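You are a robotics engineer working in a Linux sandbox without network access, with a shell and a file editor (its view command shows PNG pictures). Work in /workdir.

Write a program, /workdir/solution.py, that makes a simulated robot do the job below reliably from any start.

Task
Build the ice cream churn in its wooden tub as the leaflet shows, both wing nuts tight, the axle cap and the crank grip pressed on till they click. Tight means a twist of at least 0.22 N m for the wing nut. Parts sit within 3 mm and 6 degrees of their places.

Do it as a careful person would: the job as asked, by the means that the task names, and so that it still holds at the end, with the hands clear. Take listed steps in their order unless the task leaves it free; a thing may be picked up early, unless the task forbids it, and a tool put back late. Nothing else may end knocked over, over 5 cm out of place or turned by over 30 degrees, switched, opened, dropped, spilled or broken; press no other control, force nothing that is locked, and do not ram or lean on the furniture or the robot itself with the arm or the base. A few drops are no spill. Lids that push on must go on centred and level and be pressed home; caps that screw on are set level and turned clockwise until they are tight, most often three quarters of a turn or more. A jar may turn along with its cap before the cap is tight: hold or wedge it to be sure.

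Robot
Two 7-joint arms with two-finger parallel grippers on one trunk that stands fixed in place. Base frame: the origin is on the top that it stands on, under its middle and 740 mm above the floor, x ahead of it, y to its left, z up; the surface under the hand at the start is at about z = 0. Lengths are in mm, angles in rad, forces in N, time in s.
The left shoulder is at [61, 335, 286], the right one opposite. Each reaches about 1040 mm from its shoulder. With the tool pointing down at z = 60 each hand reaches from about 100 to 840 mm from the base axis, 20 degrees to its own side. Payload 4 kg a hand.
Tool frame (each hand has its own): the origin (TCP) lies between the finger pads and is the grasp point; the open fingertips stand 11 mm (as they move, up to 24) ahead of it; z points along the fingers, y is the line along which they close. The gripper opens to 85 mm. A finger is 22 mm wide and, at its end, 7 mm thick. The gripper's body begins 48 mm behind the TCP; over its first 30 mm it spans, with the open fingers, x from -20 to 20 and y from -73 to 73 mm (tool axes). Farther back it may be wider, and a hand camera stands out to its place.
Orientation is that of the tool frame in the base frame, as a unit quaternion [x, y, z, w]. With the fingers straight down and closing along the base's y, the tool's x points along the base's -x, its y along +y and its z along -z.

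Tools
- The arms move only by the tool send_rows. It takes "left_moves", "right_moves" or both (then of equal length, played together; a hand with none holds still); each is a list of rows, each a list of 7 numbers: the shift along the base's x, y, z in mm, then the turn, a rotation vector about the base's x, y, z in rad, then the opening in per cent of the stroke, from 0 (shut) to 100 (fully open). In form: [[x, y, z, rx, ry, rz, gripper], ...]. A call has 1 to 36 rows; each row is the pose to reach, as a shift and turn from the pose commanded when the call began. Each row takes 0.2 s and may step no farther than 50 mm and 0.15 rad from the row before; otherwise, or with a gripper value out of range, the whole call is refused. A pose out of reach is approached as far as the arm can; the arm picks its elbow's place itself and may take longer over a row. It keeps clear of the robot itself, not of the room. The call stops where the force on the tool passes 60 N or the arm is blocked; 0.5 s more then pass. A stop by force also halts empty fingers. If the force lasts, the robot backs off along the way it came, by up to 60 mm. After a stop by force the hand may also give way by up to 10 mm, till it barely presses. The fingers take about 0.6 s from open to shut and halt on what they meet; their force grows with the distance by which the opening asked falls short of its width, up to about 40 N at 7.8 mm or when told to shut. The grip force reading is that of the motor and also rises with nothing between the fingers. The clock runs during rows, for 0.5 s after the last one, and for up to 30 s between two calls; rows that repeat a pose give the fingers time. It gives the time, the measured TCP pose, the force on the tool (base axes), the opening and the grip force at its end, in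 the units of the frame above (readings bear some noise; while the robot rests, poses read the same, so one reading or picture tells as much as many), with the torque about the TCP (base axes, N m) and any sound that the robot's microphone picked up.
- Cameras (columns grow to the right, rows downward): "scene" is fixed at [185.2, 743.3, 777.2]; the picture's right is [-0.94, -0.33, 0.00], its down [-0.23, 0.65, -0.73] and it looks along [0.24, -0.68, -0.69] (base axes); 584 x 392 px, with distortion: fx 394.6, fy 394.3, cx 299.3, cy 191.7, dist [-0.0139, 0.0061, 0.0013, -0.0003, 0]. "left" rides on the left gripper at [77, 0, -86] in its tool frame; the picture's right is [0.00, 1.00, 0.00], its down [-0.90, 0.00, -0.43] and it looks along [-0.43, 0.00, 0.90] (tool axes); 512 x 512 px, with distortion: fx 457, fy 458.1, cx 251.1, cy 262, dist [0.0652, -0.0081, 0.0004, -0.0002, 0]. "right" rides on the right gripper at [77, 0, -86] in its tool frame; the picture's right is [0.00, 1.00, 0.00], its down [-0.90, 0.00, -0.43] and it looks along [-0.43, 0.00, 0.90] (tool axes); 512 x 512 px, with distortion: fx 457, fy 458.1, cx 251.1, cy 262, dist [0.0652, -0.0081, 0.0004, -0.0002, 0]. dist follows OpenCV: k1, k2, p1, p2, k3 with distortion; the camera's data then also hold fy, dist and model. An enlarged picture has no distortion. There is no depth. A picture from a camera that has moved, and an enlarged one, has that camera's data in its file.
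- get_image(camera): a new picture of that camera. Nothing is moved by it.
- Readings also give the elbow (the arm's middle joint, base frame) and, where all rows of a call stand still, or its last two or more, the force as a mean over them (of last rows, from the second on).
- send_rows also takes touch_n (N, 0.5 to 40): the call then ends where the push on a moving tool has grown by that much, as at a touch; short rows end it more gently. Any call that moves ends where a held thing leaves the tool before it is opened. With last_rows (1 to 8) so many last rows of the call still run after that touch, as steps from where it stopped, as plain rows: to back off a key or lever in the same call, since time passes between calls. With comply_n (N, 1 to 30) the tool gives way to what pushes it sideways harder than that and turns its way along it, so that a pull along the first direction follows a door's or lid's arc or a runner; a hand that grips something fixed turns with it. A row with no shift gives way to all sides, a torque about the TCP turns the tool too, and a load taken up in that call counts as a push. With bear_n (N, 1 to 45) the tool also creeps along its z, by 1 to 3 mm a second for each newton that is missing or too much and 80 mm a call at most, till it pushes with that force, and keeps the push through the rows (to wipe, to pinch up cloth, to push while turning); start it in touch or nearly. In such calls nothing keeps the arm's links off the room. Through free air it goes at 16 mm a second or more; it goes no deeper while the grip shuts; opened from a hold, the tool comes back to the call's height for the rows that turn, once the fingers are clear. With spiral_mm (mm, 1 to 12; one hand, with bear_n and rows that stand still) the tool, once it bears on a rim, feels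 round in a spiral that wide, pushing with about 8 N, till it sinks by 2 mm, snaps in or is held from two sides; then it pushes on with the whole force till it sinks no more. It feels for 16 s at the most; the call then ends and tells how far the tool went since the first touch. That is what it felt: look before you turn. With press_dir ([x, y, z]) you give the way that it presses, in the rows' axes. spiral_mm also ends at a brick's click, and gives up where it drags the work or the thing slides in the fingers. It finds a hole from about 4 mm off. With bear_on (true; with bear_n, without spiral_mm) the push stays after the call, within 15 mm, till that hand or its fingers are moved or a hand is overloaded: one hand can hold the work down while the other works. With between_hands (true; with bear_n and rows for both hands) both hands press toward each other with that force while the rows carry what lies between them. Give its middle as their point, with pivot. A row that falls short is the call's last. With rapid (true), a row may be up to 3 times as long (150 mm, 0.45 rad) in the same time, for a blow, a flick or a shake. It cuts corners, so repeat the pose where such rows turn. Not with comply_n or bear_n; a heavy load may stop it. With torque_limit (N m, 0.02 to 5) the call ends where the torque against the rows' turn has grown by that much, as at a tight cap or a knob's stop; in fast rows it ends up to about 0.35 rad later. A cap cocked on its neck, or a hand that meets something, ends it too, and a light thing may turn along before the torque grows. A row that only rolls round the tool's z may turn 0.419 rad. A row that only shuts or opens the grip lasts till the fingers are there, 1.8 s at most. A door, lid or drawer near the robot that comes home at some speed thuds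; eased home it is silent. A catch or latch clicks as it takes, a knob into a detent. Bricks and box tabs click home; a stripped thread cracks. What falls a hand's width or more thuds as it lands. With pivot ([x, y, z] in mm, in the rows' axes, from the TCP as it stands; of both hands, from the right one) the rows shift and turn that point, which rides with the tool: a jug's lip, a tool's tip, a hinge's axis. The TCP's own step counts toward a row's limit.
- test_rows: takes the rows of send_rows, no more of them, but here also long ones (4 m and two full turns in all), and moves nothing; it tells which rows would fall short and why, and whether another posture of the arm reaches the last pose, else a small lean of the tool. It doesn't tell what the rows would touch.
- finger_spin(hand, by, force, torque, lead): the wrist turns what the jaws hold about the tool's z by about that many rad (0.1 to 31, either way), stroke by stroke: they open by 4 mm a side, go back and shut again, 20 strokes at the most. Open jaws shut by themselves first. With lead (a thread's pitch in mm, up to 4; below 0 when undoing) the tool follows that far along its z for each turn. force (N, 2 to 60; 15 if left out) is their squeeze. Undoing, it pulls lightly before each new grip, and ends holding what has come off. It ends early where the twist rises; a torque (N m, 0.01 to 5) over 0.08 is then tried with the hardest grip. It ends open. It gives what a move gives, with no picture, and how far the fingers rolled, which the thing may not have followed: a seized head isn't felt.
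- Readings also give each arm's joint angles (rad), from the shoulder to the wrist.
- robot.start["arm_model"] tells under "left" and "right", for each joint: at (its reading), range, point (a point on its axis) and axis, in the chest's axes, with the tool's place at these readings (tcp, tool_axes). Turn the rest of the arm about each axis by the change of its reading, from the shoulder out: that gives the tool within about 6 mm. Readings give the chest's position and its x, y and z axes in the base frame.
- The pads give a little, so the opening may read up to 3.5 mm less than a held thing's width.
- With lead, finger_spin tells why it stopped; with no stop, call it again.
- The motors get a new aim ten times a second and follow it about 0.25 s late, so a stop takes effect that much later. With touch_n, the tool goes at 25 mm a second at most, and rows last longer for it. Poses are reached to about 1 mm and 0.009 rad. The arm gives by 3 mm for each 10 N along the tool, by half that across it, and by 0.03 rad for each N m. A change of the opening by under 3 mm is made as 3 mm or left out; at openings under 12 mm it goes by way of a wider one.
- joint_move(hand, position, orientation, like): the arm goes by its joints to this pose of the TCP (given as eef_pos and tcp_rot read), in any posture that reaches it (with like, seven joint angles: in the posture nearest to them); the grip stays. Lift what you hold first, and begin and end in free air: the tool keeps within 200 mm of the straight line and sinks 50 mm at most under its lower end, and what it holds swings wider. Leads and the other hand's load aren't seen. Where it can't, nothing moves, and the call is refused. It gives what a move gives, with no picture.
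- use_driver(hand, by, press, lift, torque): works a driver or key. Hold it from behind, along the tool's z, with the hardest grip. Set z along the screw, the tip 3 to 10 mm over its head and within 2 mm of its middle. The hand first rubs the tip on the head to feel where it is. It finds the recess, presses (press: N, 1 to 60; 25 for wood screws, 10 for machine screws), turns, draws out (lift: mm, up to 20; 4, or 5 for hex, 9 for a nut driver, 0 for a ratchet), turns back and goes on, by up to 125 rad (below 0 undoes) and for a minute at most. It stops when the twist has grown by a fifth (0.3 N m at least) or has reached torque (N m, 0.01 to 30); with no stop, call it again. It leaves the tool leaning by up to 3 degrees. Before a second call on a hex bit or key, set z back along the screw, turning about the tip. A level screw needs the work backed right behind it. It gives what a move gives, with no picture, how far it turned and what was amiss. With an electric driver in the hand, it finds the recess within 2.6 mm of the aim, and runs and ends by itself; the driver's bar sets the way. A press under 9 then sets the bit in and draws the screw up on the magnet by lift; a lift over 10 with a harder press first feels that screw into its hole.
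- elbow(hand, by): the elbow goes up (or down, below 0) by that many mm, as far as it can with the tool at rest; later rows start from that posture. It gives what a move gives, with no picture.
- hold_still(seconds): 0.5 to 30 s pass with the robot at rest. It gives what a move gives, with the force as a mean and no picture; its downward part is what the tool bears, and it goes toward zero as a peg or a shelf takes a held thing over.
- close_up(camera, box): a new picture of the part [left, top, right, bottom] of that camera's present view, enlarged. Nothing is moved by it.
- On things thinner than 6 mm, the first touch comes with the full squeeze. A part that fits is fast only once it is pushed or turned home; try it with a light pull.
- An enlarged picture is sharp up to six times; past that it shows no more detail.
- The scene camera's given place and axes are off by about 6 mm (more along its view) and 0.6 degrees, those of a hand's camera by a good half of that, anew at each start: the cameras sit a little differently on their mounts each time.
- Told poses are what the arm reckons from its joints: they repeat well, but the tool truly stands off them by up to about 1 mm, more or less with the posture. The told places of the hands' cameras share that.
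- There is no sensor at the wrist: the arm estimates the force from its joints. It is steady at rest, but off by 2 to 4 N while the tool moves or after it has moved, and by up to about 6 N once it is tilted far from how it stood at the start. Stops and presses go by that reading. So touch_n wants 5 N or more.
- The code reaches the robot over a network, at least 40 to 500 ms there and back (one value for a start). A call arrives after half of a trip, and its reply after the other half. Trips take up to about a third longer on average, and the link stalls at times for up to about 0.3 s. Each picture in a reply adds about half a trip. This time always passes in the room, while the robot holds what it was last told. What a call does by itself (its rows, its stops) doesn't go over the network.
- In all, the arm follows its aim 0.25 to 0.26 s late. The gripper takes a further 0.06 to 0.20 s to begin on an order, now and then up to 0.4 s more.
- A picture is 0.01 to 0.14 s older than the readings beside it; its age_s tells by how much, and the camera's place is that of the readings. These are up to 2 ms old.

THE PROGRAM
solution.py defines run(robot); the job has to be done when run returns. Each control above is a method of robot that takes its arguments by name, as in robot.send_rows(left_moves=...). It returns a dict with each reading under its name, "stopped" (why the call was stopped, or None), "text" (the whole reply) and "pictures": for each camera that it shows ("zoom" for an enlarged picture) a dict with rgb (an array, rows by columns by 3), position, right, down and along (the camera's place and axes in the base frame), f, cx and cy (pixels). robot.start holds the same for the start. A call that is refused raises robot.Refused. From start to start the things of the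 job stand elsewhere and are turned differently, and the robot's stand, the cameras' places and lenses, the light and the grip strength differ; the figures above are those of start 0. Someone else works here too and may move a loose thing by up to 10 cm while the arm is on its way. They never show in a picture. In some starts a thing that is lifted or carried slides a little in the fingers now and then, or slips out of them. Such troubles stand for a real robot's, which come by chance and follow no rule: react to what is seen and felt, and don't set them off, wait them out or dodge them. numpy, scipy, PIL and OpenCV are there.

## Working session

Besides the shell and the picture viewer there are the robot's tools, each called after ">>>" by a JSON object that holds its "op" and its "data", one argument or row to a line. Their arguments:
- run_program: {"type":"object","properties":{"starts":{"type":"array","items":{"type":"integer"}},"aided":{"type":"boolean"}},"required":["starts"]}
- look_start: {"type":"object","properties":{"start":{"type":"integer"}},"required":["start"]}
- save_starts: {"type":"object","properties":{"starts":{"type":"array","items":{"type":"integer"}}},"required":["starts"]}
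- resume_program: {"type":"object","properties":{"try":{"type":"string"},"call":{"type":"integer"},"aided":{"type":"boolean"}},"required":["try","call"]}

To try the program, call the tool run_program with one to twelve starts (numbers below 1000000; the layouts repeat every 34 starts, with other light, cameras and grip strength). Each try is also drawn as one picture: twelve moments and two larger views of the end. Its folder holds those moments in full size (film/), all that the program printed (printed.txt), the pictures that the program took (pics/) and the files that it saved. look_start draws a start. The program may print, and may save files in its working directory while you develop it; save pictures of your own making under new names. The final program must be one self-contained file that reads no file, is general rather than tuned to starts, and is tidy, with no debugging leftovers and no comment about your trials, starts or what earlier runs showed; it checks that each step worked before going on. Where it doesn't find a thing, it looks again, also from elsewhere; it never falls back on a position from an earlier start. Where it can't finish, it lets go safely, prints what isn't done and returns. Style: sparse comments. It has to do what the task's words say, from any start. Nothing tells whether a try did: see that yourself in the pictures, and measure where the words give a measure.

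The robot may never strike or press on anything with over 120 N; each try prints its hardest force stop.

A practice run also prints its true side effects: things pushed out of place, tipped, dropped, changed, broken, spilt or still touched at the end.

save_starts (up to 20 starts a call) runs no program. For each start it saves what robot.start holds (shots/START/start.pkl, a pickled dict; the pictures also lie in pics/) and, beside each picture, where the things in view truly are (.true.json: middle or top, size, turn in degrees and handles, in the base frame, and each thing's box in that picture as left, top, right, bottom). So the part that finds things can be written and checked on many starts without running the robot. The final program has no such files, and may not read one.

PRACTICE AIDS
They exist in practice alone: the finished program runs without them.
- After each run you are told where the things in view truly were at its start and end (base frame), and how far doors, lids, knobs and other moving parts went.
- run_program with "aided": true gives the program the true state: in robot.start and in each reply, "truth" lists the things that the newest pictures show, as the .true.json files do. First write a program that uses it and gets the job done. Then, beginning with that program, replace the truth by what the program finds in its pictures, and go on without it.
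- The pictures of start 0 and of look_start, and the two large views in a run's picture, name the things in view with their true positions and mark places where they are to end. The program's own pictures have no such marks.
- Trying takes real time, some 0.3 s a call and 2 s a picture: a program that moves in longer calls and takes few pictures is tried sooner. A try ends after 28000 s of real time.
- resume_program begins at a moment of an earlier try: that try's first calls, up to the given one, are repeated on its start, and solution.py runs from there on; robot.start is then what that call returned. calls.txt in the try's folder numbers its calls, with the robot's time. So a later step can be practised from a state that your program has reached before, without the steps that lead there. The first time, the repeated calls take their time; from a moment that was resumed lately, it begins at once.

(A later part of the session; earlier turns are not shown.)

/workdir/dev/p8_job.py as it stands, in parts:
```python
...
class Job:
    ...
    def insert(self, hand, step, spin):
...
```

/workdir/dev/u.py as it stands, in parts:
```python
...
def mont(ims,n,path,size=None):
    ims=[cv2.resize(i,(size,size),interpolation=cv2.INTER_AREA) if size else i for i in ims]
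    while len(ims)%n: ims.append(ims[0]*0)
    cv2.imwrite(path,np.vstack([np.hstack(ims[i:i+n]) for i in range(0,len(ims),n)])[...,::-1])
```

```bash
cd /workdir && cat dev/p6_rig.py dev/p7_plan.py
```

```text
def other(hand):
    return HANDS[hand == "left"]


def finger_tip(width):
    """How far the fingertips stand ahead of the TCP at this opening."""
    return np.sqrt(57.15 ** 2 - (width / 2 - 4.9) ** 2) - 32.44


@functools.cache
def gripper_balls(width):
    """Balls (x, y, z, radius) in the tool frame that fill the gripper, its camera and the wrist."""
    half, tip = width / 2, finger_tip(width)
    finger = [(x, half + 3.5, tip - back, 4) for x in (-7.5, 0, 7.5) for back in (4, 11, 18)]
    finger += [(x, half + out, tip - back, r) for x in (-6, 6) for out, back, r in ((6, 26, 7), (10, 35, 10))]
    finger += [(0, half + 15, tip - 48, 16), (0, 42 + half / 3, -64, 18), (0, 24, -68, 21), (0, 20, -100, 38)]
    body = [(0, 0, -68, 21), (75, 0, -95, 28), (45, 0, -110, 28), (0, 0, -135, 42), (0, 0, -185, 78), (0, 0, -260, 50)]
    return np.r_[finger, np.multiply(finger, (1, -1, 1, 1)), body]


def moved_balls(T, balls):
    return np.c_[apply(T, balls[:, :3]), balls[:, 3]]


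def strung(a, b, r, count):
    return raised(np.linspace(a, b, count), r)


TRUNK = np.r_[strung((0, 0, 0), (0, 0, 70), 50, 4), strung((-90, 0, 110), (50, 0, 110), 38, 7),
              strung((-50, 0, 130), (-150, 0, 850), 28, 26), [(-170, 0, 950, 110)]]
FOLDED = np.array([0, -0.3, 0, 0.5, 0, 1.2, 0])
STROKE = 85.2


class Rig:
    """The two arms, moved clear of all that is known to stand in the room."""

    def __init__(self, robot):
        self.robot, self.now, self.tools = robot, {}, {}
        self.note(robot.start)
        self.arms = {h: Arm(h, robot.start) for h in HANDS}
        self.lens = {h: robot.start["pictures"][h] for h in HANDS}
        self.told_mount = {h: inv(self.tool(h)) @ pose(p["position"], self.axes_of(p)) for h, p in self.lens.items()}
        self.mount = dict(self.told_mount)
        self.opening = {h: STROKE for h in HANDS}
        columns = [strung(a.root[:3, 3] * (1, 1, 0), a.root[:3, 3], 56, 8) for a in self.arms.values()]
        self.fixed = {h: np.concatenate([TRUNK, *columns, self.arm_balls(other(h), FOLDED)]) for h in HANDS}
        self.folded = set()
        self.things = []
        self.wall = None
        self.held = self.hold = None

    def call(self, name, **arguments):
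        try:
            reply = getattr(self.robot, name)(**arguments)
        except self.robot.Refused as refusal:
            raise Trouble(f"{name} was refused: {refusal}")
        self.note(reply)
        return reply

    def note(self, reply):
        self.now = reply
        for hand in HANDS:
            self.tools[hand] = pose(reply[hand + "_eef_pos"], Rotation.from_quat(reply[hand + "_tcp_rot"]).as_matrix())

    def tool(self, hand):
        return self.tools[hand]

    def joints(self, hand):
        return np.array(self.now[hand + "_joint angles"])

    def width(self, hand):
        return self.now[hand + "_grip_width"]

    @staticmethod
    def axes_of(picture):
        return Rotation.from_matrix(np.c_[picture["right"], picture["down"], picture["along"]]).as_matrix()

    def scenery(self, *but):
        """Shapes and poses of all known things that are not in the hand."""
        return [(t.shape, t.T) for t in self.things if t.T is not None and t is not self.held and t not in but]

    def clearance(self, hand, balls, but=(), floor=0.0):
        """The least distance of these balls from the room, the trunk and the other arm."""
        centres, radii = balls[:, :3], balls[:, 3]
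        gap = min((centres[:, 2] - radii).min() - floor, 60.0)
        if self.wall is not None:
            gap = min(gap, (-apply(inv(self.wall), centres)[:, 1] - radii).min())
        fixed = self.fixed[hand]
        gap = min(gap, (cdist(centres, fixed[:, :3]) - radii[:, None] - fixed[:, 3]).min())
        for shape, T in self.scenery(*but):
            local = apply(inv(T), centres)
            near = np.linalg.norm(local - np.clip(local, *shape.box), axis=1) - radii < gap
            if near.any():
                gap = min(gap, (shape.tree.query(local[near])[0] - radii[near]).min())
        return gap

    def arm_balls(self, hand, q, opening=STROKE):
        T, (shoulder, elbow, wrist) = self.arms[hand].place(q)
        links = strung((shoulder + elbow) / 2, elbow, 58, 5), strung(elbow, wrist, 56, 7)
        return np.concatenate([*links, moved_balls(T, gripper_balls(round(opening)))])

    def way_clearance(self, hand, stops):
        """The least clearance of the arm and its load between these postures."""
        balls = []
        for a, b in zip(stops, stops[1:] + stops[-1:]):
            count = int(abs(b - a) @ (40, 40, 25, 30, 15, 15, 5)) + 1
            for q in np.linspace(a, b, count, endpoint=False):
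                balls.append(self.arm_balls(hand, q, self.width(hand)))
                if self.held:
                    balls.append(raised(apply(self.arms[hand].place(q)[0] @ self.hold, self.held.shape.sparse), 3))
        return self.clearance(hand, np.concatenate(balls))

    def can_pass(self, hand, tools, gap):
        """Whether the arm can go straight from one of these poses to the next."""
        stops = [self.arms[hand].solve(T) for T in tools]
        if any(q is None for q in stops) or any(abs(a - b).max() > 1.5 for a, b in zip(stops, stops[1:])):
            return False
        return self.way_clearance(hand, stops) > gap

    def lifted(self, hand, q, level):
        """A posture with the tool higher up and, if need be, nearer."""
        arm = self.arms[hand]
        T = arm.place(q)[0]
        inward = way(heading(arm.root[:3, 3] - T[:3, 3]))
        for back in (0, 30, 60, 100, 150, 220):
            higher = arm.solve(pose(inward * back + Z * max(level - T[2, 3], 0)) @ T)
            if higher is not None and abs(higher - q).max() < 1.6:
                return higher
        return q

    def route(self, hand, start, goal):
        """The lowest way between two postures that keeps well clear."""
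        wanted = min(30, *(self.way_clearance(hand, [q]) - 3 for q in (start, goal)))
        low = min(self.arms[hand].place(q)[0][2, 3] for q in (start, goal))
        best = -np.inf, None
        for rise in (0, 50, 100, 160, 230, 320, 420):
            stops = [self.lifted(hand, q, low + rise) for q in (start, goal) if self.arms[hand].place(q)[0][2, 3] < low + rise]
            stops = [start, *stops, goal]
            gap = self.way_clearance(hand, stops)
            if gap >= wanted:
                return stops
            best = max(best, (gap, stops), key=lambda option: option[0])
        if best[0] < min(wanted, 5):
            raise Trouble("there is no clear way")
        return best[1]

    def swing_to(self, hand, goal):
        """A joint move, in as many pieces as keep the tool near a straight line."""
        arm, start = self.arms[hand], self.joints(hand)
        path = np.array([arm.place(q)[0][:3, 3] for q in np.linspace(start, goal, 9)])
        stray = np.linalg.norm(path - np.linspace(path[0], path[-1], 9), axis=1).max()
        if stray > 130 or path[:, 2].min() < path[[0, -1], 2].min() - 25:
            self.swing_to(hand, (start + goal) / 2)
            return self.swing_to(hand, goal)
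        T = arm.place(goal)[0]
        quaternion = Rotation.from_matrix(T[:3, :3]).as_quat()
        self.call("joint_move", hand=hand, position=T[:3, 3].tolist(), orientation=quaternion.tolist(), like=goal.tolist())
        self.check_move()

    def check_move(self):
        if self.now["stopped"]:
            raise Trouble(f"the arm stopped: {self.now['stopped']}")

    def go(self, hand, goal):
        for q in self.route(hand, self.joints(hand), goal)[1:]:
            if abs(q - self.joints(hand)).max() > 0.004:
                self.swing_to(hand, q)

    def fold(self, hand):
        if hand not in self.folded:
            self.go(hand, np.r_[FOLDED[:6], np.clip(self.joints(hand)[6], -2.8, 2.8)])
            self.folded.add(hand)

    def travel(self, hand, T):
        """Takes the tool to T through free air, with the other arm folded away."""
        goal = self.arms[hand].solve(T)
        if goal is None:
            raise Trouble("a pose is out of reach")
        self.fold(other(hand))
        self.folded.discard(hand)
        self.go(hand, goal)

    def rows(self, hand, rows, **options):
        percent = float(np.clip(100 * self.opening[hand] / STROKE, 0, 100))
        return self.call("send_rows", **{hand + "_moves": [[*map(float, row), percent] for row in rows]}, **options)

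    def glide(self, hand, T, pace=25.0, **options):
        """Takes the tool to T along a straight line."""
        here = self.tool(hand)
        step = np.r_[T[:3, 3] - here[:3, 3], rotvec(T @ inv(here))]
        count = min(int(max(norm(step[:3]) / pace, norm(step[3:]) / 0.12)) + 1, 36)
        return self.rows(hand, np.linspace(0, step, count + 1)[1:], **options)

    def set_fingers(self, hand, opening):
        self.opening[hand] = opening
        self.rows(hand, np.zeros((1, 6)))

    def camera_at(self, hand, tool):
        """The hand's camera as it would see from this tool pose."""
        lens, width = self.lens[hand], self.width(hand)
        blockers = [(FINGER, tool @ turn(Z * a) @ shift(0, width / 2, finger_tip(width))) for a in (0, PI)]
        return Camera(tool @ self.mount[hand], lens["f"], (lens["cx"], lens["cy"]), lens["rgb"].shape[1::-1], blockers)

    def view(self, hand, around=None):
        """A picture from the hand's camera, enlarged round the given points if there are any."""
        if around is None:
            picture = self.robot.get_image(camera=hand)["pictures"][hand]
        else:
            camera = self.camera_at(hand, self.tool(hand))
            full = camera.size.min()
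            uv = np.clip(camera.project(around), 0, full)
            side = int(np.clip(1.15 * np.ptp(uv, axis=0).max() + 20, full / 5, full))
            left, top = (int(c) for c in np.clip((uv.min(0) + uv.max(0) - side) / 2, 0, full - side))
            picture = self.robot.close_up(camera=hand, box=[left, top, left + side, top + side])["pictures"]["zoom"]
        # The camera's axes are told with more digits than the tool's.
        self.tools[hand] = pose(self.tool(hand)[:3, 3], self.axes_of(picture) @ self.told_mount[hand][:3, :3].T)
        camera = self.camera_at(hand, self.tool(hand))
        return View(picture, camera.T, camera.blockers)

    def vantage(self, hand, eye, target, roll=0.0):
        """The tool pose that looks from eye to target, with the picture's top away from the arm's base."""
        along = unit(np.subtract(target, eye))
        right = unit(np.cross(along, way(heading(eye - self.arms[hand].root[:3, 3]) + roll)))
        return pose(eye, np.c_[right, np.cross(along, right), along]) @ inv(self.mount[hand])


# ---------------------------------------------------------------- planning

# A part goes down to its seat in the tub through one or two mouths. A mouth belongs to a host, lies at
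# some height and is entered when the part is at another; size is how much of the host to look at there.
Step = collections.namedtuple("Step", "kind at mouths")
Mouth = collections.namedtuple("Mouth", "host height entry size play keyed", defaults=[False])
SHAFT, AXLE, STUD = Mouth(PADDLE, 188, 188, 13, 0.6), Mouth(BRIDGE, 211, 211, 10, 0.8), Mouth(TUB, 180, 183, 8, 0.8)
POCKET, TEETH = Mouth(TUB, 75, 75, 0, 1.5), Mouth(BRIDGE, 188, 188, 0, 0)
STEPS = (
    Step(BLOCK, (0, 66, 12), [POCKET]),
    Step(BLOCK, (0, -66, 12), [POCKET]),
    Step(CAN, (0, 0, 12), [Mouth(TUB, 22, 22, 0, 1.2)]),
    Step(PADDLE, (0, 0, 16.5), [Mouth(CAN, 140, 140, 50, 3), Mouth(CAN, 22, 23, 0, 1.0)]),
    Step(COVER, (0, 0, 134), [SHAFT._replace(entry=182, play=1.2), Mouth(CAN, 140, 140, 50, 1.0)]),
    Step(BRIDGE, (0, 0, 160), [Mouth(TUB, 188, 188, 0, 2), Mouth(TUB, 180, 180, 0, 0.8)]),
    Step(NUT, (112, 0, 170), [STUD]),
    Step(NUT, (-112, 0, 170), [STUD]),
    Step(BUSH, (0, 0, 160), [SHAFT, Mouth(BRIDGE, 170, 170, 10, 0.7)]),
    Step(SMALL_GEAR, (0, 0, 178), [SHAFT._replace(keyed=True)]),
    Step(LARGE_GEAR, (48, 0, 178), [AXLE, TEETH]),
    Step(CRANK, (48, 0, 192), [AXLE._replace(size=0), Mouth(LARGE_GEAR, 200, 200, 16, 0.7, True)]),
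    Step(CAP, (48, 0, 200), [AXLE]),
    Step(GRIP, (110, 0, 200), [Mouth(CRANK, 222, 222, 10, 0.7)]),
)
Plan = collections.namedtuple("Plan", "cost hand width grasp start goal")
WIDE, LOOSE = 16, 8


def grasp_of(hold, T, flip, tilt):
    """The tool's pose on a part that rests at T, its fingertips just clear of the table."""
    centre, closing, width, deep = hold
    tool = T @ pose(centre) @ turn(Z * (closing - PI / 2 + flip)) @ turn(Y * (PI + tilt)) @ shift(z=deep)
    low = max(0.0, 1.5 + 11 * abs(tool[2, 0]) - tool[2, 3])
    return inv(T) @ pose(low * (Z + 0.9 * tool[:3, 2] * (1, 1, 0))) @ tool @ shift(z=-finger_tip(width))


def stance(rig, hand, part, T, grasp, opening, back, rise):
    """How awkward it is to stand at this grasp and to come to it, and the joint angles there."""
    tool, arm = T @ grasp, rig.arms[hand]
    if abs(tool[2, 1]) > 0.12 or tool[2, 2] > -0.42:
        return None
    q = arm.solve(tool)
    nearby = [] if q is None else [arm.solve(tool @ shift(z=-back)), arm.solve(shift(z=rise) @ tool)]
    if q is None or any(p is None or abs(p - q).max() > 1.2 for p in nearby):
        return None
    balls = np.concatenate([rig.arm_balls(hand, q, opening), rig.arm_balls(hand, nearby[0], opening)])
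    gap = rig.clearance(hand, balls, but=[part], floor=-60)
    if gap < 1.5 or (balls[:, 2] - balls[:, 3])[balls[:, 3] > 9].min() < 4:
        return None
    strain = np.maximum(0.6 - np.minimum(q - arm.low, arm.high - q), 0).sum()
    return 3 * strain + 0.3 * max(0, 12 - gap) + 2 * angle_between(tool[:3, 2], -Z), q


def best_plan(rig, part, goals, rise, tilts):
    """The best hand and grasp to take a part from where it rests to one of these poses."""
    kind, plans = part.kind, []
    for tilt in tilts:
        for hand, (rank, hold), flip, side in itertools.product(HANDS, enumerate(kind.holds), (0, PI), {tilt, -tilt}):
            width = hold[2]
            starts = [part.T @ S for S in kind.turns]
            starts = [(T, grasp_of(hold, T, flip, side)) for T in starts]
            starts = [(T, grasp, stance(rig, hand, part, T, grasp, width + WIDE, 45, 40)) for T, grasp in starts]
            starts = [start for start in starts if start[2]]
            if not starts:
                continue
            grasp = starts[0][1]
            balls = moved_balls(grasp, gripper_balls(round(width + WIDE)))
            if (part.shape.tree.query(balls[:, :3])[0] - balls[:, 3]).min() < 0.5:
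                continue
            ends = [(T, stance(rig, hand, part, T, grasp, width + LOOSE, 24, rise)) for T in goals]
            for (start, _, (first, p)), (goal, (second, q)) in itertools.product(starts, [end for end in ends if end[1]]):
                cost = first + second + 0.3 * rank + 0.3 * abs(p - q).max() + 1.5 * (hand in rig.folded)
                plans.append(Plan(cost, hand, width, grasp, start, goal))
        if plans:
            return min(plans, key=lambda plan: plan.cost)
    return None


def relabel(kind, T, like):
    """The same pose, turned by the part's symmetry to be as near as it can to another."""
    angle = yaw_of(inv(T) @ like)
    return T @ turn(Z * (angle - wrap(angle, kind.period) if kind.period else angle))
```

```bash
cd /workdir && cat dev/p8_job.py dev/d_aid.py dev/d_log.py dev/e1.py dev/resume.py dev/pr.sh dev/build.sh dev/m.py
```

```text
# ---------------------------------------------------------------- the job

class Job:
    def __init__(self, robot):
        self.rig = Rig(robot)
        self.tub, self.leaflet = Thing(TUB), Thing(LEAFLET)
        self.rig.things = [self.tub, self.leaflet] + [Thing(step.kind) for step in STEPS]
        self.calibrated = set()

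    def built(self, kind):
        return next(t for t in self.rig.things if t.kind is kind and t.seat is not None)

    def move_tub(self, T):
        change = T @ inv(self.tub.T)
        for thing in self.rig.things:
            if thing.seat is not None:
                thing.T = change @ thing.T

    def calibrate(self, hand):
        """Finds how the camera sits on its hand, from pictures of the tub."""
        rig, views = self.rig, []
        if hand in self.calibrated:
            return
        centre = apply(self.tub.T, (0, 0, 80))
        outward = turn(Z * heading(centre - rig.arms[hand].root[:3, 3]))
        for roll in sorted((-1.8, 0, 1.8), key=lambda roll: roll * rig.joints(hand)[6]):
            poses = (pose(centre) @ outward @ turn(Y * (PI - lean)) @ turn(Z * (PI + roll)) @ shift(40, 0, -270)
                     for lean in (0, 0.15, 0.3, 0.5, 0.7, -0.2))
            T = next((T for T in poses if rig.can_pass(hand, [T], 20)), None)
            if T is not None:
                rig.travel(hand, T)
                views.append(rig.view(hand))
        if len(views) < 2:
            raise Trouble("the tub can't be looked at")
        mount, T = calibrate(views, [view.T for view in views], TUB.shape, self.tub.T, rig.scenery(self.tub))
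        rig.mount[hand] = rig.mount[hand] @ mount
        self.move_tub(T)
        self.calibrated.add(hand)

    def pick(self, part, plan):
        """Takes a part up, and measures how it sits in the fingers."""
        rig, hand, kind = self.rig, plan.hand, part.kind
        self.calibrate(hand)
        part.T = plan.start
        tool = part.T @ plan.grasp
        ahead = max(35, 12 + finger_tip(plan.width) - apply(inv(plan.grasp), part.shape.sparse)[:, 2].min())
        looks = (tool @ shift(-x, 0, -z) for z in (110, 85, 60) for x in (45, 20, 0))
        rig.travel(hand, next((T for T in looks if rig.can_pass(hand, [T], 8)), tool @ shift(z=-45)))
        others = rig.scenery(part)
        first = rig.view(hand, widened(part, 12))
        score, T = locate(first, kind, flat(0, 0, -yaw_of(part.T)) @ part.T, part.middle, 12, others)
        part.T = relabel(kind, T, part.T)
        rig.opening[hand] = plan.width + WIDE
        rig.glide(hand, part.T @ plan.grasp @ shift(z=-min(ahead, 45)))
        second = rig.view(hand, widened(part, 8))
        part.T = refine([first, second], part.shape, part.T, (5, 5, 1, 0, 0, 0.1), 2.0, others)
        part.T = shift(z=plan.start[2, 3] - part.T[2, 3]) @ part.T
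        rig.glide(hand, part.T @ plan.grasp, pace=6, touch_n=12)
        rig.check_move()
        hold = inv(rig.tool(hand)) @ part.T
        rig.set_fingers(hand, 0)
        hold[1, 3] = inv(plan.grasp)[1, 3]
        rig.held, rig.hold = part, hold
        rig.glide(hand, shift(z=35) @ rig.tool(hand), pace=10)
        rig.check_move()
        self.check_hold(hand)

    def check_hold(self, hand):
        rig, part = self.rig, self.rig.held
        view = rig.view(hand, apply(rig.tool(hand) @ rig.hold, part.shape.sparse))
        tool = rig.tool(hand)
        frame = tool @ shift(z=finger_tip(rig.width(hand)) - 4)
        T = refine([view], part.shape, tool @ rig.hold, (0.3, 0.3, 1.0, 0.01, 0.02, 0.03), 2.5, frame=frame)
        rig.hold = inv(tool) @ T

    def seat_by(self, step, mouth):
        """Where a part belongs, going by one of its mouths."""
        host = self.built(mouth.host)
        x, y, _ = apply(host.T @ inv(host.seat), step.at)
        keys = [self.built(m.host) for m in step.mouths if m.keyed]
        return flat(x, y, yaw_of((keys + [self.tub])[0].T), step.at[2])

    def feature(self, step, mouth):
        """The host of a mouth, the mouth's middle, and the piece of the host that shows where it is."""
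        host = self.built(mouth.host)
        middle = apply(inv(host.seat), (*step.at[:2], mouth.height))
        return host, apply(host.T, middle), host.shape.near(middle, mouth.size or 90)

    def aim(self, hand, step, spin):
        """Brings the held part over its seat, and measures on the way where the mouths are."""
        rig, part = self.rig, self.rig.held
        host, _, piece = self.feature(step, next((m for m in step.mouths if m.size), step.mouths[0]))
        points = apply(host.T, piece.edges[::len(piece.edges) // 40 + 1, :3])
        first = step.mouths[0]
        best = -np.inf, None, None
        for rise, x, y in itertools.product((12, 30, 55, 85, 120, 150), (55, 30, 0, -40), (0, 45, -45)):
            lift = shift(z=first.entry - step.at[2] + rise)
            over = lift @ self.seat_by(step, first) @ spin @ inv(rig.hold)
            look = over @ shift(-x, y)
            merit = -0.002 * (rise + abs(x - 55) + abs(y))
            if merit + 1 > best[0]:
                merit += rig.camera_at(hand, look).sees(points, [(part.shape, look @ rig.hold), *rig.scenery(host)]).mean()
                if merit > best[0] and rig.can_pass(hand, [look, over], 6):
                    best = merit, look, lift
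        _, look, lift = best
        if look is None:
            raise Trouble("there is no room over the seat")
        rig.travel(hand, look)
        load = (part.shape, rig.tool(hand) @ rig.hold)
        self.move_tub(refine([rig.view(hand)], TUB.shape, self.tub.T, (5, 5, 0, 0, 0, 0.03), 6.0, [load, *rig.scenery(self.tub)]))
        for mouth in step.mouths:
            if mouth.size:
                host, middle, piece = self.feature(step, mouth)
                view = rig.view(hand, middle + (mouth.size + 5) * np.r_[np.eye(3), -np.eye(3)])
                yaws = np.linspace(-0.8, 0.7, 16) if mouth.keyed or mouth.host is PADDLE else [0]
                score, host.T = pinpoint(view, piece, host.T, middle, yaws, [load, *rig.scenery(host)])
        rig.glide(hand, lift @ self.seat_by(step, first) @ spin @ inv(rig.hold))

    def lower(self, hand, T, pace):
        """Lowers the held part to T unless it meets something, and tells how far above T it is."""
        rig = self.rig
        rig.glide(hand, T @ inv(rig.hold), pace=pace, touch_n=7)
        return (rig.tool(hand) @ rig.hold)[2, 3] - T[2, 3]

    def enter(self, hand, step, mouth, spin):
        """Lowers the held part into a mouth; where it meets the rim, it tries again a little aside."""
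        rig = self.rig
        seat = self.seat_by(step, mouth) @ spin
        at = lambda z: shift(z=z - step.at[2]) @ seat
        if (rig.tool(hand) @ rig.hold)[2, 3] > mouth.entry + 7:
            self.lower(hand, at(mouth.entry + 5), 5)
        if mouth.play:
            asides = [pose(mouth.play * r * way(yaw_of(rig.tool(hand)) + a)) for r, a in PECKS]
        else:
            asides = [about(seat[:3, 3], Z * a) for a in (0, 0.04, -0.04, 0.08, -0.08, 0.12, -0.12, 0.16)]
        for aside in asides:
            rig.glide(hand, aside @ at(mouth.entry + 2) @ inv(rig.hold), pace=1.5)
            if self.lower(hand, aside @ at(mouth.entry - 4.5), 1.5) < 2:
                return
        raise Trouble("it does not go in")

    def insert(self, hand, step, spin):
        rig = self.rig
        self.aim(hand, step, spin)
        self.check_hold(hand)
        for mouth in step.mouths:
            self.enter(hand, step, mouth, spin)
        if step.kind is NUT:
            return self.screw(hand, step)
        here = rig.tool(hand) @ rig.hold
        self.lower(hand, shift(z=step.at[2] - 1.5 - here[2, 3]) @ here, 3)
        if step.kind in (CAP, GRIP):
            self.press(hand, step)

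    def press(self, hand, step):
        rig = self.rig
        for force in (15, 25, 35, 45):
            rig.rows(hand, np.zeros((6, 6)), bear_n=force)

    def screw(self, hand, step):
        rig, nut = self.rig, self.rig.held
        here = rig.tool(hand) @ rig.hold
        self.lower(hand, shift(z=-3) @ here, 1)
        for stroke in range(24):
            rig.rows(hand, np.linspace(0, (0, 0, -0.625, 0, 0, -PI), 13)[1:], torque_limit=0.3)
            if rig.now["stopped"]:
                break
            rig.set_fingers(hand, 48)
            rig.rows(hand, np.linspace(0, (0, 0, 0, 0, 0, PI), 9)[1:])
            view = rig.view(hand, apply(rig.tool(hand) @ rig.hold, nut.shape.sparse))
            T = refine([view], nut.shape, rig.tool(hand) @ rig.hold, (1, 1, 1, 0.03, 0.03, 0.1), 2.5)
            rig.set_fingers(hand, 0)
        for k in range(8):
            rig.rows(hand, [(0, 0, 0, 0, 0, -0.04)] * 3)

    def release(self, hand, width):
        rig, part = self.rig, self.rig.held
        part.T = rig.tool(hand) @ rig.hold
        rig.held = None
        rig.set_fingers(hand, width + LOOSE)
        rig.glide(hand, rig.tool(hand) @ shift(z=-24), pace=10)

    def do(self, step):
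        rig = self.rig
        part = next(t for t in rig.things if t.kind is step.kind and t.seat is None)
        seat = self.tub.T @ pose(step.at)
        plan = best_plan(rig, part, [seat @ S for S in step.kind.turns], step.mouths[0].entry - step.at[2] + 12, (0, 0.06, 0.15))
        self.pick(part, plan)
        spin = inv(seat) @ plan.goal
        if step.kind is NUT:
            spin = min((turn(Z * a) for a in np.arange(0, 2 * PI, 0.1)), key=lambda S: self.stroke_strain(plan.hand, seat @ S))
        self.insert(plan.hand, step, spin)
        self.release(plan.hand, plan.width)
        part.seat = pose(step.at)
        part.T = relabel(part.kind, flat(*part.T[:2, 3], yaw_of(part.T), step.at[2]), self.tub.T)

    def stroke_strain(self, hand, T):
        """How far from its middle the wrist gets in a clockwise half turn of the held part from T."""
        ends = [self.rig.arms[hand].solve(T @ turn(Z * a) @ inv(self.rig.hold)) for a in (0, -PI / 2, -PI)]
        return np.inf if any(q is None for q in ends) else max(abs(q[6]) for q in ends)


PECKS = [(0, 0), (0, 0)] + [(1, k * PI / 2) for k in (0, 2, 1, 3)] + [(1.7, k * PI / 4) for k in (1, 5, 3, 7, 0, 4, 2, 6)]


def widened(thing, margin):
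    points = apply(thing.T, thing.shape.sparse)
    return np.concatenate([points + margin * way(a) for a in np.arange(4) * PI / 2])

import pickle, time
np.set_printoptions(precision=2,suppress=True,linewidth=200)
TRUTH_NAMES={'freezer block':BLOCK,'cream can':CAN,'churn paddle':PADDLE,'clear churn cover':COVER,'churn bridge':BRIDGE,'brass bush':BUSH,'small gear':SMALL_GEAR,'large gear':LARGE_GEAR,'crank arm':CRANK,'wing nut':NUT,'axle cap':CAP,'wooden crank grip':GRIP,'churn tub':TUB,'leaflet':LEAFLET}
def truth_pose(t):
    k=TRUTH_NAMES[t['name']]; R=turn(Z*np.radians(t['yaw']))
    if k is GRIP and t['tilt']>45: R=R@turn(-Y*np.radians(t['tilt']))
    mid=k.shape.box.mean(0)
    if k is LEAFLET: mid=np.array([0,0,133])
    T=pose(t['centre'])@R@pose(-mid)
    if abs(t['foot_top_z'][0])<1 and t['tilt']<5: T[2,3]=0
    return k,T
def show(T): return np.r_[T[:3,3],np.degrees(rotvec(T))]

# ---- dev logging
import inspect, traceback
LOG=dict(n=0)
def overlay(v,items,others=(),im=None):
    im=v.rgb.copy() if im is None else im
    for sh,T,col in items:
        rows=v.edges_of(sh,T,others); uv,n=v.trace(rows,T)
        for p in uv: cv2.circle(im,tuple(np.round(p*16).astype(int)),12,col,-1,cv2.LINE_AA,4)
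    return im
def caller():
    return [f.function for f in inspect.stack()[2:] if f.function not in('call','rows','glide','lower','set_fingers','_call')][0]
def name_of(shape): return [k.name for k in TRUTH_NAMES.values() if k.shape.solids is shape.solids][0].replace(' ','')
def record(who,views,shape,T,F,others,frame):
    fr=pose(T[:3,3]) if frame is None else frame
    d=inv(fr)@F@inv(T)@fr; LOG['n']+=1
    v=views[-1]; name=name_of(shape)
    print(f'   [{LOG["n"]}] {who} {name} d={show(d)} sc={v.score(shape,T,others):.2f}>{v.score(shape,F,others):.2f}/{len(v.edges_of(shape,F,others))} at {show(F)}')
    cv2.imwrite(f'dbg{LOG["n"]:03d}_{who}_{name}.jpg',overlay(v,[(shape,F,(0,255,0))],others)[...,::-1])
    pickle.dump(dict(who=who,views=[dict(rgb=v.rgb,f=v.f,centre=v.centre,T=v.T,fingers=[b[1] for b in v.blockers]) for v in views],T=T,F=F,name=name,frame=frame,others=[(name_of(s),P) for s,P in others]),open(f'dbg{LOG["n"]:03d}.pkl','wb'))
_refine=refine
def refine(views,shape,T,sigma,reach=3.0,others=(),frame=None):
    F=_refine(views,shape,T,sigma,reach,others,frame)
    who=inspect.stack()[1].function
    if who not in ('search','locate','pinpoint','<listcomp>','<genexpr>'): record(who,views,shape,T,F,others,frame)
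    return F
_pinpoint=pinpoint
def pinpoint(view,shape,T,point,yaws,others):
    s,F=_pinpoint(view,shape,T,point,yaws,others); record('pinpoint',[view],shape,T,F,others,pose(point)); return s,F
_call=Rig.call
def call(self,name,**a):
    r=_call(self,name,**a); LOG['calls']=LOG.get('calls',0)+1
    h=a.get('hand') or ('left' if 'left_moves' in a else 'right')
    if name!='joint_move' or r['stopped']:
        opts={k:v for k,v in a.items() if not k.endswith('moves') and k!='hand'}
        last=np.round(a[h+'_moves'][-1],1)[[0,1,2,5]].tolist() if h+'_moves' in a else ''
        extra={k:v for k,v in r.items() if not k.startswith(('left','right','chest','stopped')) and k not in('text','time','pictures','truth')}
        part=f' part={(self.tool(h)@self.hold)[:3,3].round(1)}' if self.held else f' tcp={self.tool(h)[:3,3]}'
        tq=f' M={r[h+"_ft_torque"]} q={np.round(r[h+"_joint angles"],1)[[2,6]]}' if caller()=='screw' else ''
        print(f'{r["time"]:.0f} {caller()} {h[0]} {last} {opts or ""}{part} F={r[h+"_wrist_force"]} w={r[h+"_grip_width"]}/{r[h+"_grip_force"]}{tq} {(r["stopped"] or "").split(";")[0]} {extra or ""}')
    return r
Rig.call=call
_calibrate=calibrate
def calibrate(*a):
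    m,T=_calibrate(*a); print('   calibrate',len(a[0]),show(m),show(T)); return m,T
def aided(job,robot):
    for t in robot.start['truth']:
        k,T=truth_pose(t)
        th=[x for x in job.rig.things if x.kind is k and x.T is None][0]; th.T=T
    job.tub.seat=np.eye(4); job.rig.wall=job.tub.T@shift(0,500,0)

class Proxy:
    def __init__(s,robot,start=None,n=0): s.r=robot; s.start=start or robot.start; s.n=n; s.Refused=robot.Refused
    def __getattr__(s,name):
        f=getattr(s.r,name)
        def g(**a):
            s.n+=1; return f(**a)
        return g
def plain(v):
    return {k:plain(x) for k,x in v.items()} if isinstance(v,dict) else v
def save(job,tag):
    rig=job.rig; st=plain({k:v for k,v in rig.robot.start.items() if k!='text'})
    for p in st['pictures'].values(): p['rgb']=np.zeros(p['rgb'].shape[:2]+(0,),np.uint8)
    pickle.dump(dict(n=rig.robot.n,start=st,rig={k:getattr(rig,k) for k in('mount','opening','folded','wall')},things=[{k:v for k,v in vars(t).items() if k not in('kind','shape')} for t in rig.things],job={k:v for k,v in vars(job).items() if k not in('rig','tub','leaflet')}),open(f'state_{tag}.pkl','wb'))
def begin(robot):
    if 'STATE' in globals():
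        import base64; S=pickle.loads(base64.b64decode(STATE))
        job=Job(Proxy(robot,S['start'],S['n'])); job.rig.note(robot.start); vars(job.rig).update(S['rig']); vars(job).update(S['job'])
        for t,d in zip(job.rig.things,S['things']): vars(t).update(d)
        return job,FIRST
    return Job(Proxy(robot)),0
def run(robot):
    job,first=begin(robot)
    if not first: aided(job,robot)
    try:
        for k,step in enumerate(STEPS[:13]):
            if k>=first: save(job,k); print('==',k,step.kind.name); job.do(step)
    except Exception: print(traceback.format_exc())
import sys,pickle,base64,subprocess
t,tag=sys.argv[1:3]; raw=open(f'runs/{t}/state_{tag}.pkl','rb').read()
open('/tmp/state.py','w').write(f'\nSTATE={base64.b64encode(raw)!r}\nFIRST={int(tag)}\n')
subprocess.run(['dev/build.sh','dev/d_aid.py','dev/d_log.py','/tmp/state.py',*sys.argv[3:]]); print('resume',t,'call',pickle.loads(raw)['n'])
#!/bin/bash
# usage: pr.sh TRY FROM TO  (step numbers)
sed -n "/^== $2 /,/^== $3 /p" /workdir/runs/$1/printed.txt | sed -e 's/the force on the tool changed by as much as was asked/TOUCH/' -e "s/{'touch_n': [0-9]*}/t/" -e 's/-0\.0,/0,/g; s/\b0\.0,/0,/g; s/  */ /g; s/\[ /[/g; s/, /,/g' | cut -c1-${4:-200}
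#!/bin/bash
# usage: dev/build.sh [extra files appended]
cd /workdir; cat dev/p[0-9]*.py "$@" > solution.py; python3 -m py_compile solution.py && wc -l solution.py
import sys,glob,cv2; sys.path.insert(0,'dev')
from u import mont
t=sys.argv[1]; n=int(sys.argv[2]); size=int(sys.argv[3]); ims=[]
for a in sys.argv[4:]:
    f=(glob.glob(f'runs/{t}/dbg{int(a[1:]):03d}_*.jpg') if a[0]=='d' else glob.glob(f'runs/{t}/pics/{int(a):03d}_*.png'))[0]
    im=cv2.resize(cv2.imread(f),(size,size),interpolation=cv2.INTER_AREA); cv2.putText(im,a,(3,14),0,0.5,(255,255,0),1); ims.append(im[...,::-1])
mont(ims,n,'/tmp/m.png')
```

View /workdir/start0/pics/000_scene.png

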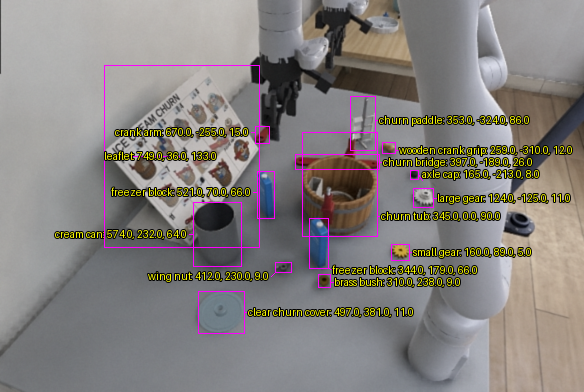

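```bash
cd /workdir && ls runs && ls runs/015_start0 | head -50 && cat dev/e3.py && tail -60 runs/015_start0/printed.txt | cut -c1-260
```

```text
003_start0
004_start0
005_start0
006_start0
007_start0
008_start0
009_start12
009_start17
009_start2
009_start21
009_start25
009_start28
009_start5
009_start6
010_start12
010_start17
010_start25
010_start6
011_start0
012_start0
013_start0
014_start0
015_start0
calls.txt
dbg001.pkl
dbg001_pick_wingnut.jpg
dbg002.pkl
dbg002_check_hold_wingnut.jpg
dbg003.pkl
dbg003_aim_tub.jpg
dbg004.pkl
dbg004_pinpoint_tub.jpg
dbg005.pkl
dbg005_check_hold_wingnut.jpg
film
film.png
pics
printed.txt
solution.py
state_6.pkl
def screw(self, hand, step):
    rig, nut = self.rig, self.rig.held
    here = rig.tool(hand) @ rig.hold
    self.lower(hand, shift(z=-3) @ here, 1)
    Rig.call=_call
    def still(n=1):
        out=[]
        for k in range(n):
            r=rig.call('hold_still',seconds=1.0); out.append(r[hand+'_ft_torque'][2])
        return out
    for stroke in range(24):
        r=rig.rows(hand, np.linspace(0, (0, 0, -0.625, 0, 0, -PI), 13)[1:], torque_limit=0.55)
        print(stroke,(rig.tool(hand)@rig.hold)[2,3].round(1),round(yaw_of(rig.tool(hand)),3),r[hand+'_ft_torque'][2],still(2),r['stopped'],r.get('heard'))
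        if r["stopped"]: break
        rig.set_fingers(hand, 48)
        rig.rows(hand, np.linspace(0, (0, 0, 0, 0, 0, PI), 9)[1:])
        rig.set_fingers(hand, 0)
    print(r['text']); print(rig.now['text'])
    rig.view(hand,apply(rig.tool(hand) @ rig.hold, nut.shape.sparse))
    for k in range(25):
        r=rig.rows(hand, [(0, 0, 0, 0, 0, -0.06)] * 3)
        print(k,round(yaw_of(rig.tool(hand)),3),r[hand+'_ft_torque'][2],still(1),rig.now[hand+'_wrist_force'],rig.width(hand),r['stopped'],r.get('heard'),rig.tool(hand)[:3,3])
        if k%6==5: rig.view(hand,apply(rig.tool(hand) @ rig.hold, widened(nut,10)*0+nut.shape.sparse[0]) if 0 else None)
    raise Trouble('end')
Job.screw=screw
time: 475.7
left_eef_pos: [344.8, -111.9, 195.9]
left_tcp_rot: [0.996, 0.088, -0.002, -0.002]
left_wrist_force: [-1.5, -1.3, 0.2]
left_mean force: [-1.51, -1.27, 0.32]
left_ft_torque: [0.28, 0.44, -0.01]
left_grip_width: 36.9
left_grip_force: 35.1
left_joint angles: [1.574, 0.815, 1.133, 1.407, -0.735, 1.381, -0.606]
left_elbow: [68.0, 19.9, 569.9]
right_eef_pos: [303.4, -328.5, 1048.8]
right_tcp_rot: [0.586, -0.266, 0.697, -0.316]
right_wrist_force: [3.3, -0.9, 0.0]
right_mean force: [3.29, -0.92, -0.05]
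right_ft_torque: [-0.19, -0.01, 0.18]
right_grip_width: 18.0
right_grip_force: 0.1
right_joint angles: [0.007, -0.302, -0.003, 0.504, 0.01, 1.196, -0.853]
right_elbow: [-65.0, -336.1, 688.0]
chest position: [0.1, -0.0, 285.7]
chest axes: [[1.0, 0.0, 0.0], [0.0, 1.0, 0.0], [0.0, 0.0, 1.0]]
0 0.122 -0.1 [-0.11] [0.9, -1.4, -0.1] 36.4 None None [ 345.8 -111.8  196.2]
1 0.054 -0.27 [-0.27] [1.1, -0.8, -0.9] 35.6 None None [ 345.5 -111.9  196.2]
2 -0.002 -0.13 [-0.04] [0.1, -1.9, -1.2] 14.8 None None [ 345.4 -112.   196.5]
3 -0.058 -0.07 [-0.08] [0.1, -1.4, -1.4] 14.8 None None [ 345.4 -111.9  196.5]
4 -0.118 -0.1 [-0.13] [-0.4, 0.1, -1.1] 14.8 None None [ 345.4 -111.9  196.4]
5 -0.176 -0.01 [-0.03] [-1.0, 0.2, -0.7] 14.8 None None [ 345.4 -111.9  196.4]
6 -0.239 0.05 [0.04] [-0.2, 0.3, -0.2] 14.8 None None [ 345.4 -112.   196.4]
7 -0.297 0.09 [0.09] [0.2, -0.2, 0.2] 14.8 None None [ 345.3 -112.   196.4]
8 -0.358 -0.01 [-0.01] [1.4, -0.6, -0.4] 14.8 None None [ 345.3 -112.   196.4]
9 -0.421 -0.04 [-0.03] [1.6, -0.3, -1.1] 14.8 None None [ 345.3 -112.   196.4]
10 -0.481 0.09 [0.03] [-0.7, -0.5, -0.7] 14.8 None None [ 345.4 -112.   196.4]
11 -0.537 0.2 [0.19] [1.1, 0.2, -0.6] 14.8 None None [ 345.4 -112.1  196.4]
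12 -0.597 0.07 [-0.01] [1.7, -0.1, -1.3] 14.8 None None [ 345.4 -112.1  196.4]
13 -0.656 0.07 [0.02] [-0.8, -0.4, -1.4] 14.8 None None [ 345.4 -112.1  196.4]
14 -0.719 0.28 [0.19] [-1.5, -1.1, -1.0] 14.8 None None [ 345.4 -112.2  196.4]
15 -0.775 0.1 [0.1] [0.9, -1.1, -0.5] 14.8 None None [ 345.5 -112.2  196.4]
16 -0.832 0.22 [0.19] [0.1, -0.5, -0.2] 15.2 None None [ 345.4 -112.3  196.3]
17 -0.889 0.34 [0.33] [0.1, -0.7, 0.2] 15.2 None None [ 345.4 -112.3  196.3]
18 -0.953 0.08 [0.04] [-1.9, -1.6, -0.1] 15.2 None None [ 345.4 -112.6  196.3]
19 -1.011 0.21 [0.11] [-2.5, -2.2, 0.7] 15.6 None None [ 345.2 -112.3  196.3]
20 -1.075 0.12 [0.07] [-3.0, -2.5, 0.3] 15.6 None None [ 345.4 -112.5  196.3]
21 -1.134 0.31 [0.19] [-3.6, -2.2, 0.2] 15.9 None None [ 345.1 -112.2  196.2]
22 -1.194 0.12 [-0.03] [-4.2, -2.2, -0.4] 15.9 None None [ 345.3 -112.5  196.1]
23 -1.257 -0.17 [-0.25] [-3.2, -2.5, -0.1] 15.9 None None [ 345.2 -112.2  196.1]
24 -1.32 -0.13 [-0.21] [-0.4, -0.2, 0.9] 15.9 None None [ 345.2 -112.2  196.1]
Traceback (most recent call last):
  File "solution.py", line 1387, in run
    if k>=first: save(job,k); print('==',k,step.kind.name); job.do(step)
                                                            ~~~~~~^^^^^^
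  File "solution.py", line 1253, in do
    self.insert(plan.hand, step, spin)
    ~~~~~~~~~~~^^^^^^^^^^^^^^^^^^^^^^^
  File "solution.py", line 1210, in insert
    return self.screw(hand, step)
           ~~~~~~~~~~^^^^^^^^^^^^
  File "solution.py", line 1380, in screw
    raise Trouble('end')
<run_path>.Trouble: end
```

```bash
cd /workdir && ls runs/015_start0/pics | tail -12; grep -n "^[0-9]* [0-9.]* " runs/015_start0/printed.txt | head -16 | cut -c1-200; tail -120 runs/015_start0/calls.txt | cut -c1-150 | head -70; cat dev/u.py
```

```text
192_zoom.json
192_zoom.png
280_zoom.json
280_zoom.png
294_left.json
294_left.png
308_left.json
308_left.png
321_left.json
321_left.png
335_left.json
335_left.png
3:   [1] pick wingnut d=[-0.08  0.13 -1.41  0.    0.    0.08] sc=0.14>0.34/236 at [ 411.69  230.35   -1.41   -0.      0.   -135.73]
7:   [2] check_hold wingnut d=[ 0.27 -0.05  1.87 -0.   -0.16  0.06] sc=0.01>0.32/233 at [ 412.2   230.21   34.63    0.25    0.33 -135.74]
8:   [3] aim tub d=[ 1.23 -1.8   0.    0.    0.   -0.32] sc=0.43>0.64/54 at [346.22  -1.36   0.    -0.    -0.   -90.47]
9:   [4] pinpoint tub d=[-0.14  1.49  0.    0.   -0.    0.  ] sc=0.11>0.68/16 at [346.08   0.14   0.    -0.    -0.   -90.47]
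11:   [5] check_hold wingnut d=[ 0.04 -0.01  0.07 -0.02 -0.08  0.03] sc=0.30>0.31/233 at [ 345.38 -111.53  195.16   -0.18    0.05  -55.94]
16:0 176.4 -2.549 0.15 [0.15, 0.15] None None
17:1 175.4 -2.549 0.04 [0.05, 0.05] None None
18:2 173.9 -2.547 0.02 [0.04, 0.04] None None
19:3 173.2 -2.551 0.06 [0.04, 0.04] None None
20:4 172.9 -2.549 0.1 [0.05, 0.04] None None
21:5 172.1 -2.547 0.19 [0.14, 0.14] None None
22:6 171.1 -2.551 -0.04 [-0.05, -0.05] None None
23:7 171.0 -2.551 -0.05 [-0.05, -0.05] None None
24:8 170.0 -2.551 0.01 [0.0, 0.0] None None
25:9 169.4 -2.549 -0.21 [-0.22, -0.22] None None
26:10 169.2 -2.545 -0.08 [-0.07, -0.06] None None
171 339.3 s send_rows
172 341.1 s send_rows
173 344.2 s send_rows
174 345.9 s hold_still
175 347.6 s hold_still
176 348.6 s send_rows
177 351.7 s send_rows
178 353.3 s send_rows
179 356.8 s send_rows
180 358.5 s hold_still
181 360.2 s hold_still
182 361.5 s send_rows
183 365.1 s send_rows
184 367.7 s send_rows
185 370.9 s send_rows
186 372.6 s hold_still
187 374.3 s hold_still
188 375.4 s send_rows
189 378.5 s send_rows
190 379.6 s send_rows
191 383.9 s send_rows
192 385.6 s hold_still
193 387.3 s hold_still
194 388.4 s send_rows
195 391.4 s send_rows
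196 393.2 s send_rows
197 397.1 s send_rows
198 398.8 s hold_still
199 400.4 s hold_still
200 402.3 s send_rows
201 405.4 s send_rows
202 406.9 s send_rows
203 410.0 s send_rows
204 411.7 s hold_still
205 413.4 s hold_still
206 414.7 s send_rows
207 417.6 s send_rows
208 419.2 s send_rows
209 423.1 s send_rows
210 424.8 s hold_still
211 426.5 s hold_still
212 427.6 s send_rows
213 430.7 s send_rows
214 432.4 s send_rows
215 436.3 s send_rows
216 438.0 s hold_still
217 439.7 s hold_still
218 441.5 s send_rows
219 444.6 s send_rows
220 446.2 s send_rows
221 449.3 s send_rows
222 451.0 s hold_still
223 452.7 s hold_still
224 453.8 s send_rows
225 456.8 s send_rows
226 458.6 s send_rows
227 461.7 s send_rows
228 463.4 s hold_still
229 465.1 s hold_still
230 466.2 s send_rows
231 469.2 s send_rows
232 471.0 s send_rows
233 472.3 s send_rows
234 474.0 s hold_still
235 475.7 s hold_still
236 475.9 s close_up
237 477.3 s send_rows
238 479.0 s hold_still
239 480.8 s send_rows
240 482.5 s hold_still
import pickle,numpy as np,cv2
from scipy.spatial.transform import Rotation as Rot
np.set_printoptions(precision=3,suppress=True,linewidth=200)
def mont(ims,n,path,size=None):
    ims=[cv2.resize(i,(size,size),interpolation=cv2.INTER_AREA) if size else i for i in ims]
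    while len(ims)%n: ims.append(ims[0]*0)
    cv2.imwrite(path,np.vstack([np.hstack(ims[i:i+n]) for i in range(0,len(ims),n)])[...,::-1])
```

```bash
cd /workdir && ls runs/015_start0/pics; python3 - <<'E'
import cv2,sys,numpy as np
sys.path.insert(0,'dev')
from u import mont
ims=[cv2.imread('runs/015_start0/pics/280_zoom.png')[...,::-1]]
for n in (294,308,321,335):
    im=cv2.imread(f'runs/015_start0/pics/{n}_left.png')[...,::-1]
    ims.append(cv2.resize(im[80:290,146:356],(512,512),interpolation=cv2.INTER_CUBIC))
ims=[cv2.imread('runs/015_start0/pics/192_zoom.png')[...,::-1]]+ims
mont(ims,3,'/tmp/m.png',420)
E
```

```text
178_zoom.json
178_zoom.png
180_zoom.json
180_zoom.png
185_zoom.json
185_zoom.png
189_left.json
189_left.png
190_zoom.json
190_zoom.png
192_zoom.json
192_zoom.png
280_zoom.json
280_zoom.png
294_left.json
294_left.png
308_left.json
308_left.png
321_left.json
321_left.png
335_left.json
335_left.png
```

View /tmp/m.png

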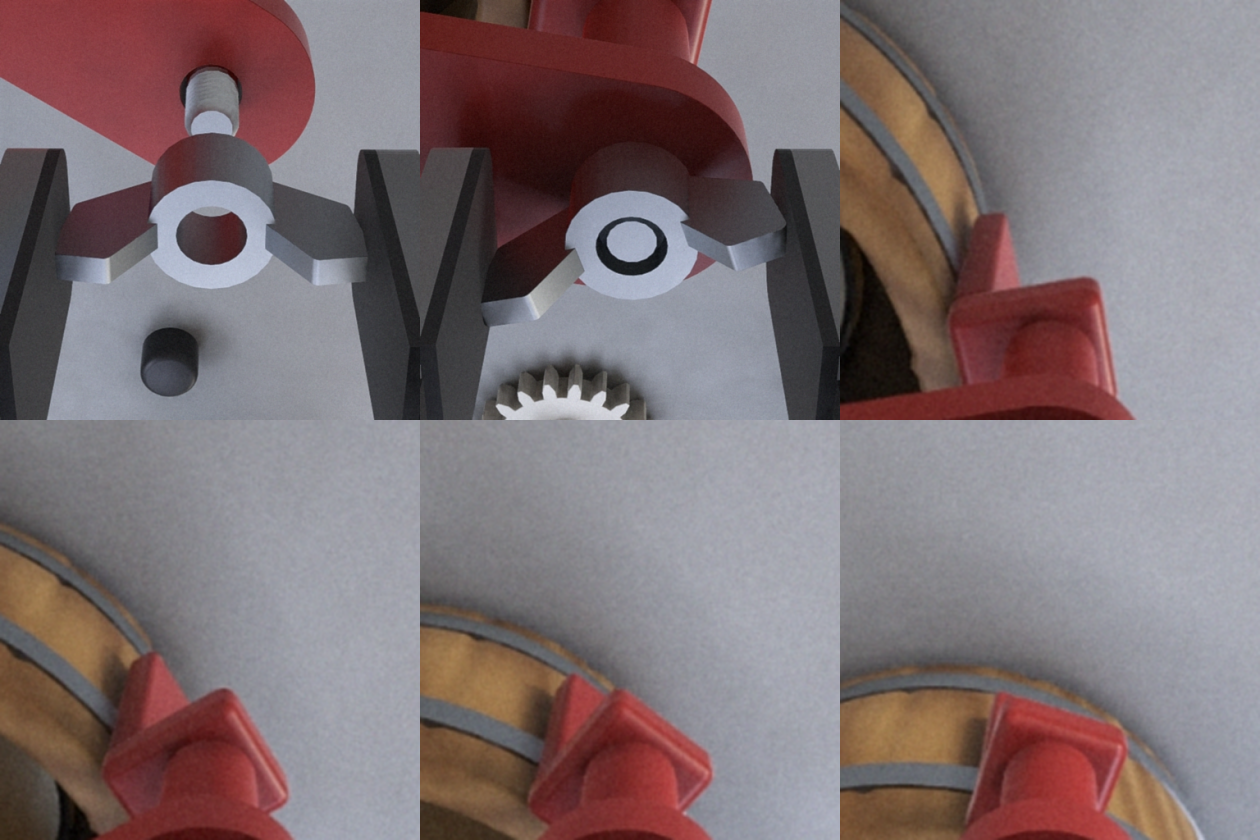

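```bash
cd /workdir && python3 - <<'E'
import cv2,sys,numpy as np
sys.path.insert(0,'dev')
from u import mont
ims=[]
for n in (294,308,321,335):
    im=cv2.imread(f'runs/015_start0/pics/{n}_left.png')[...,::-1]
    ims.append(cv2.resize(im[270:510,136:376],(512,512),interpolation=cv2.INTER_CUBIC))
mont(ims,4,'/tmp/m.png',330)
E
```

```text
(no output)
```

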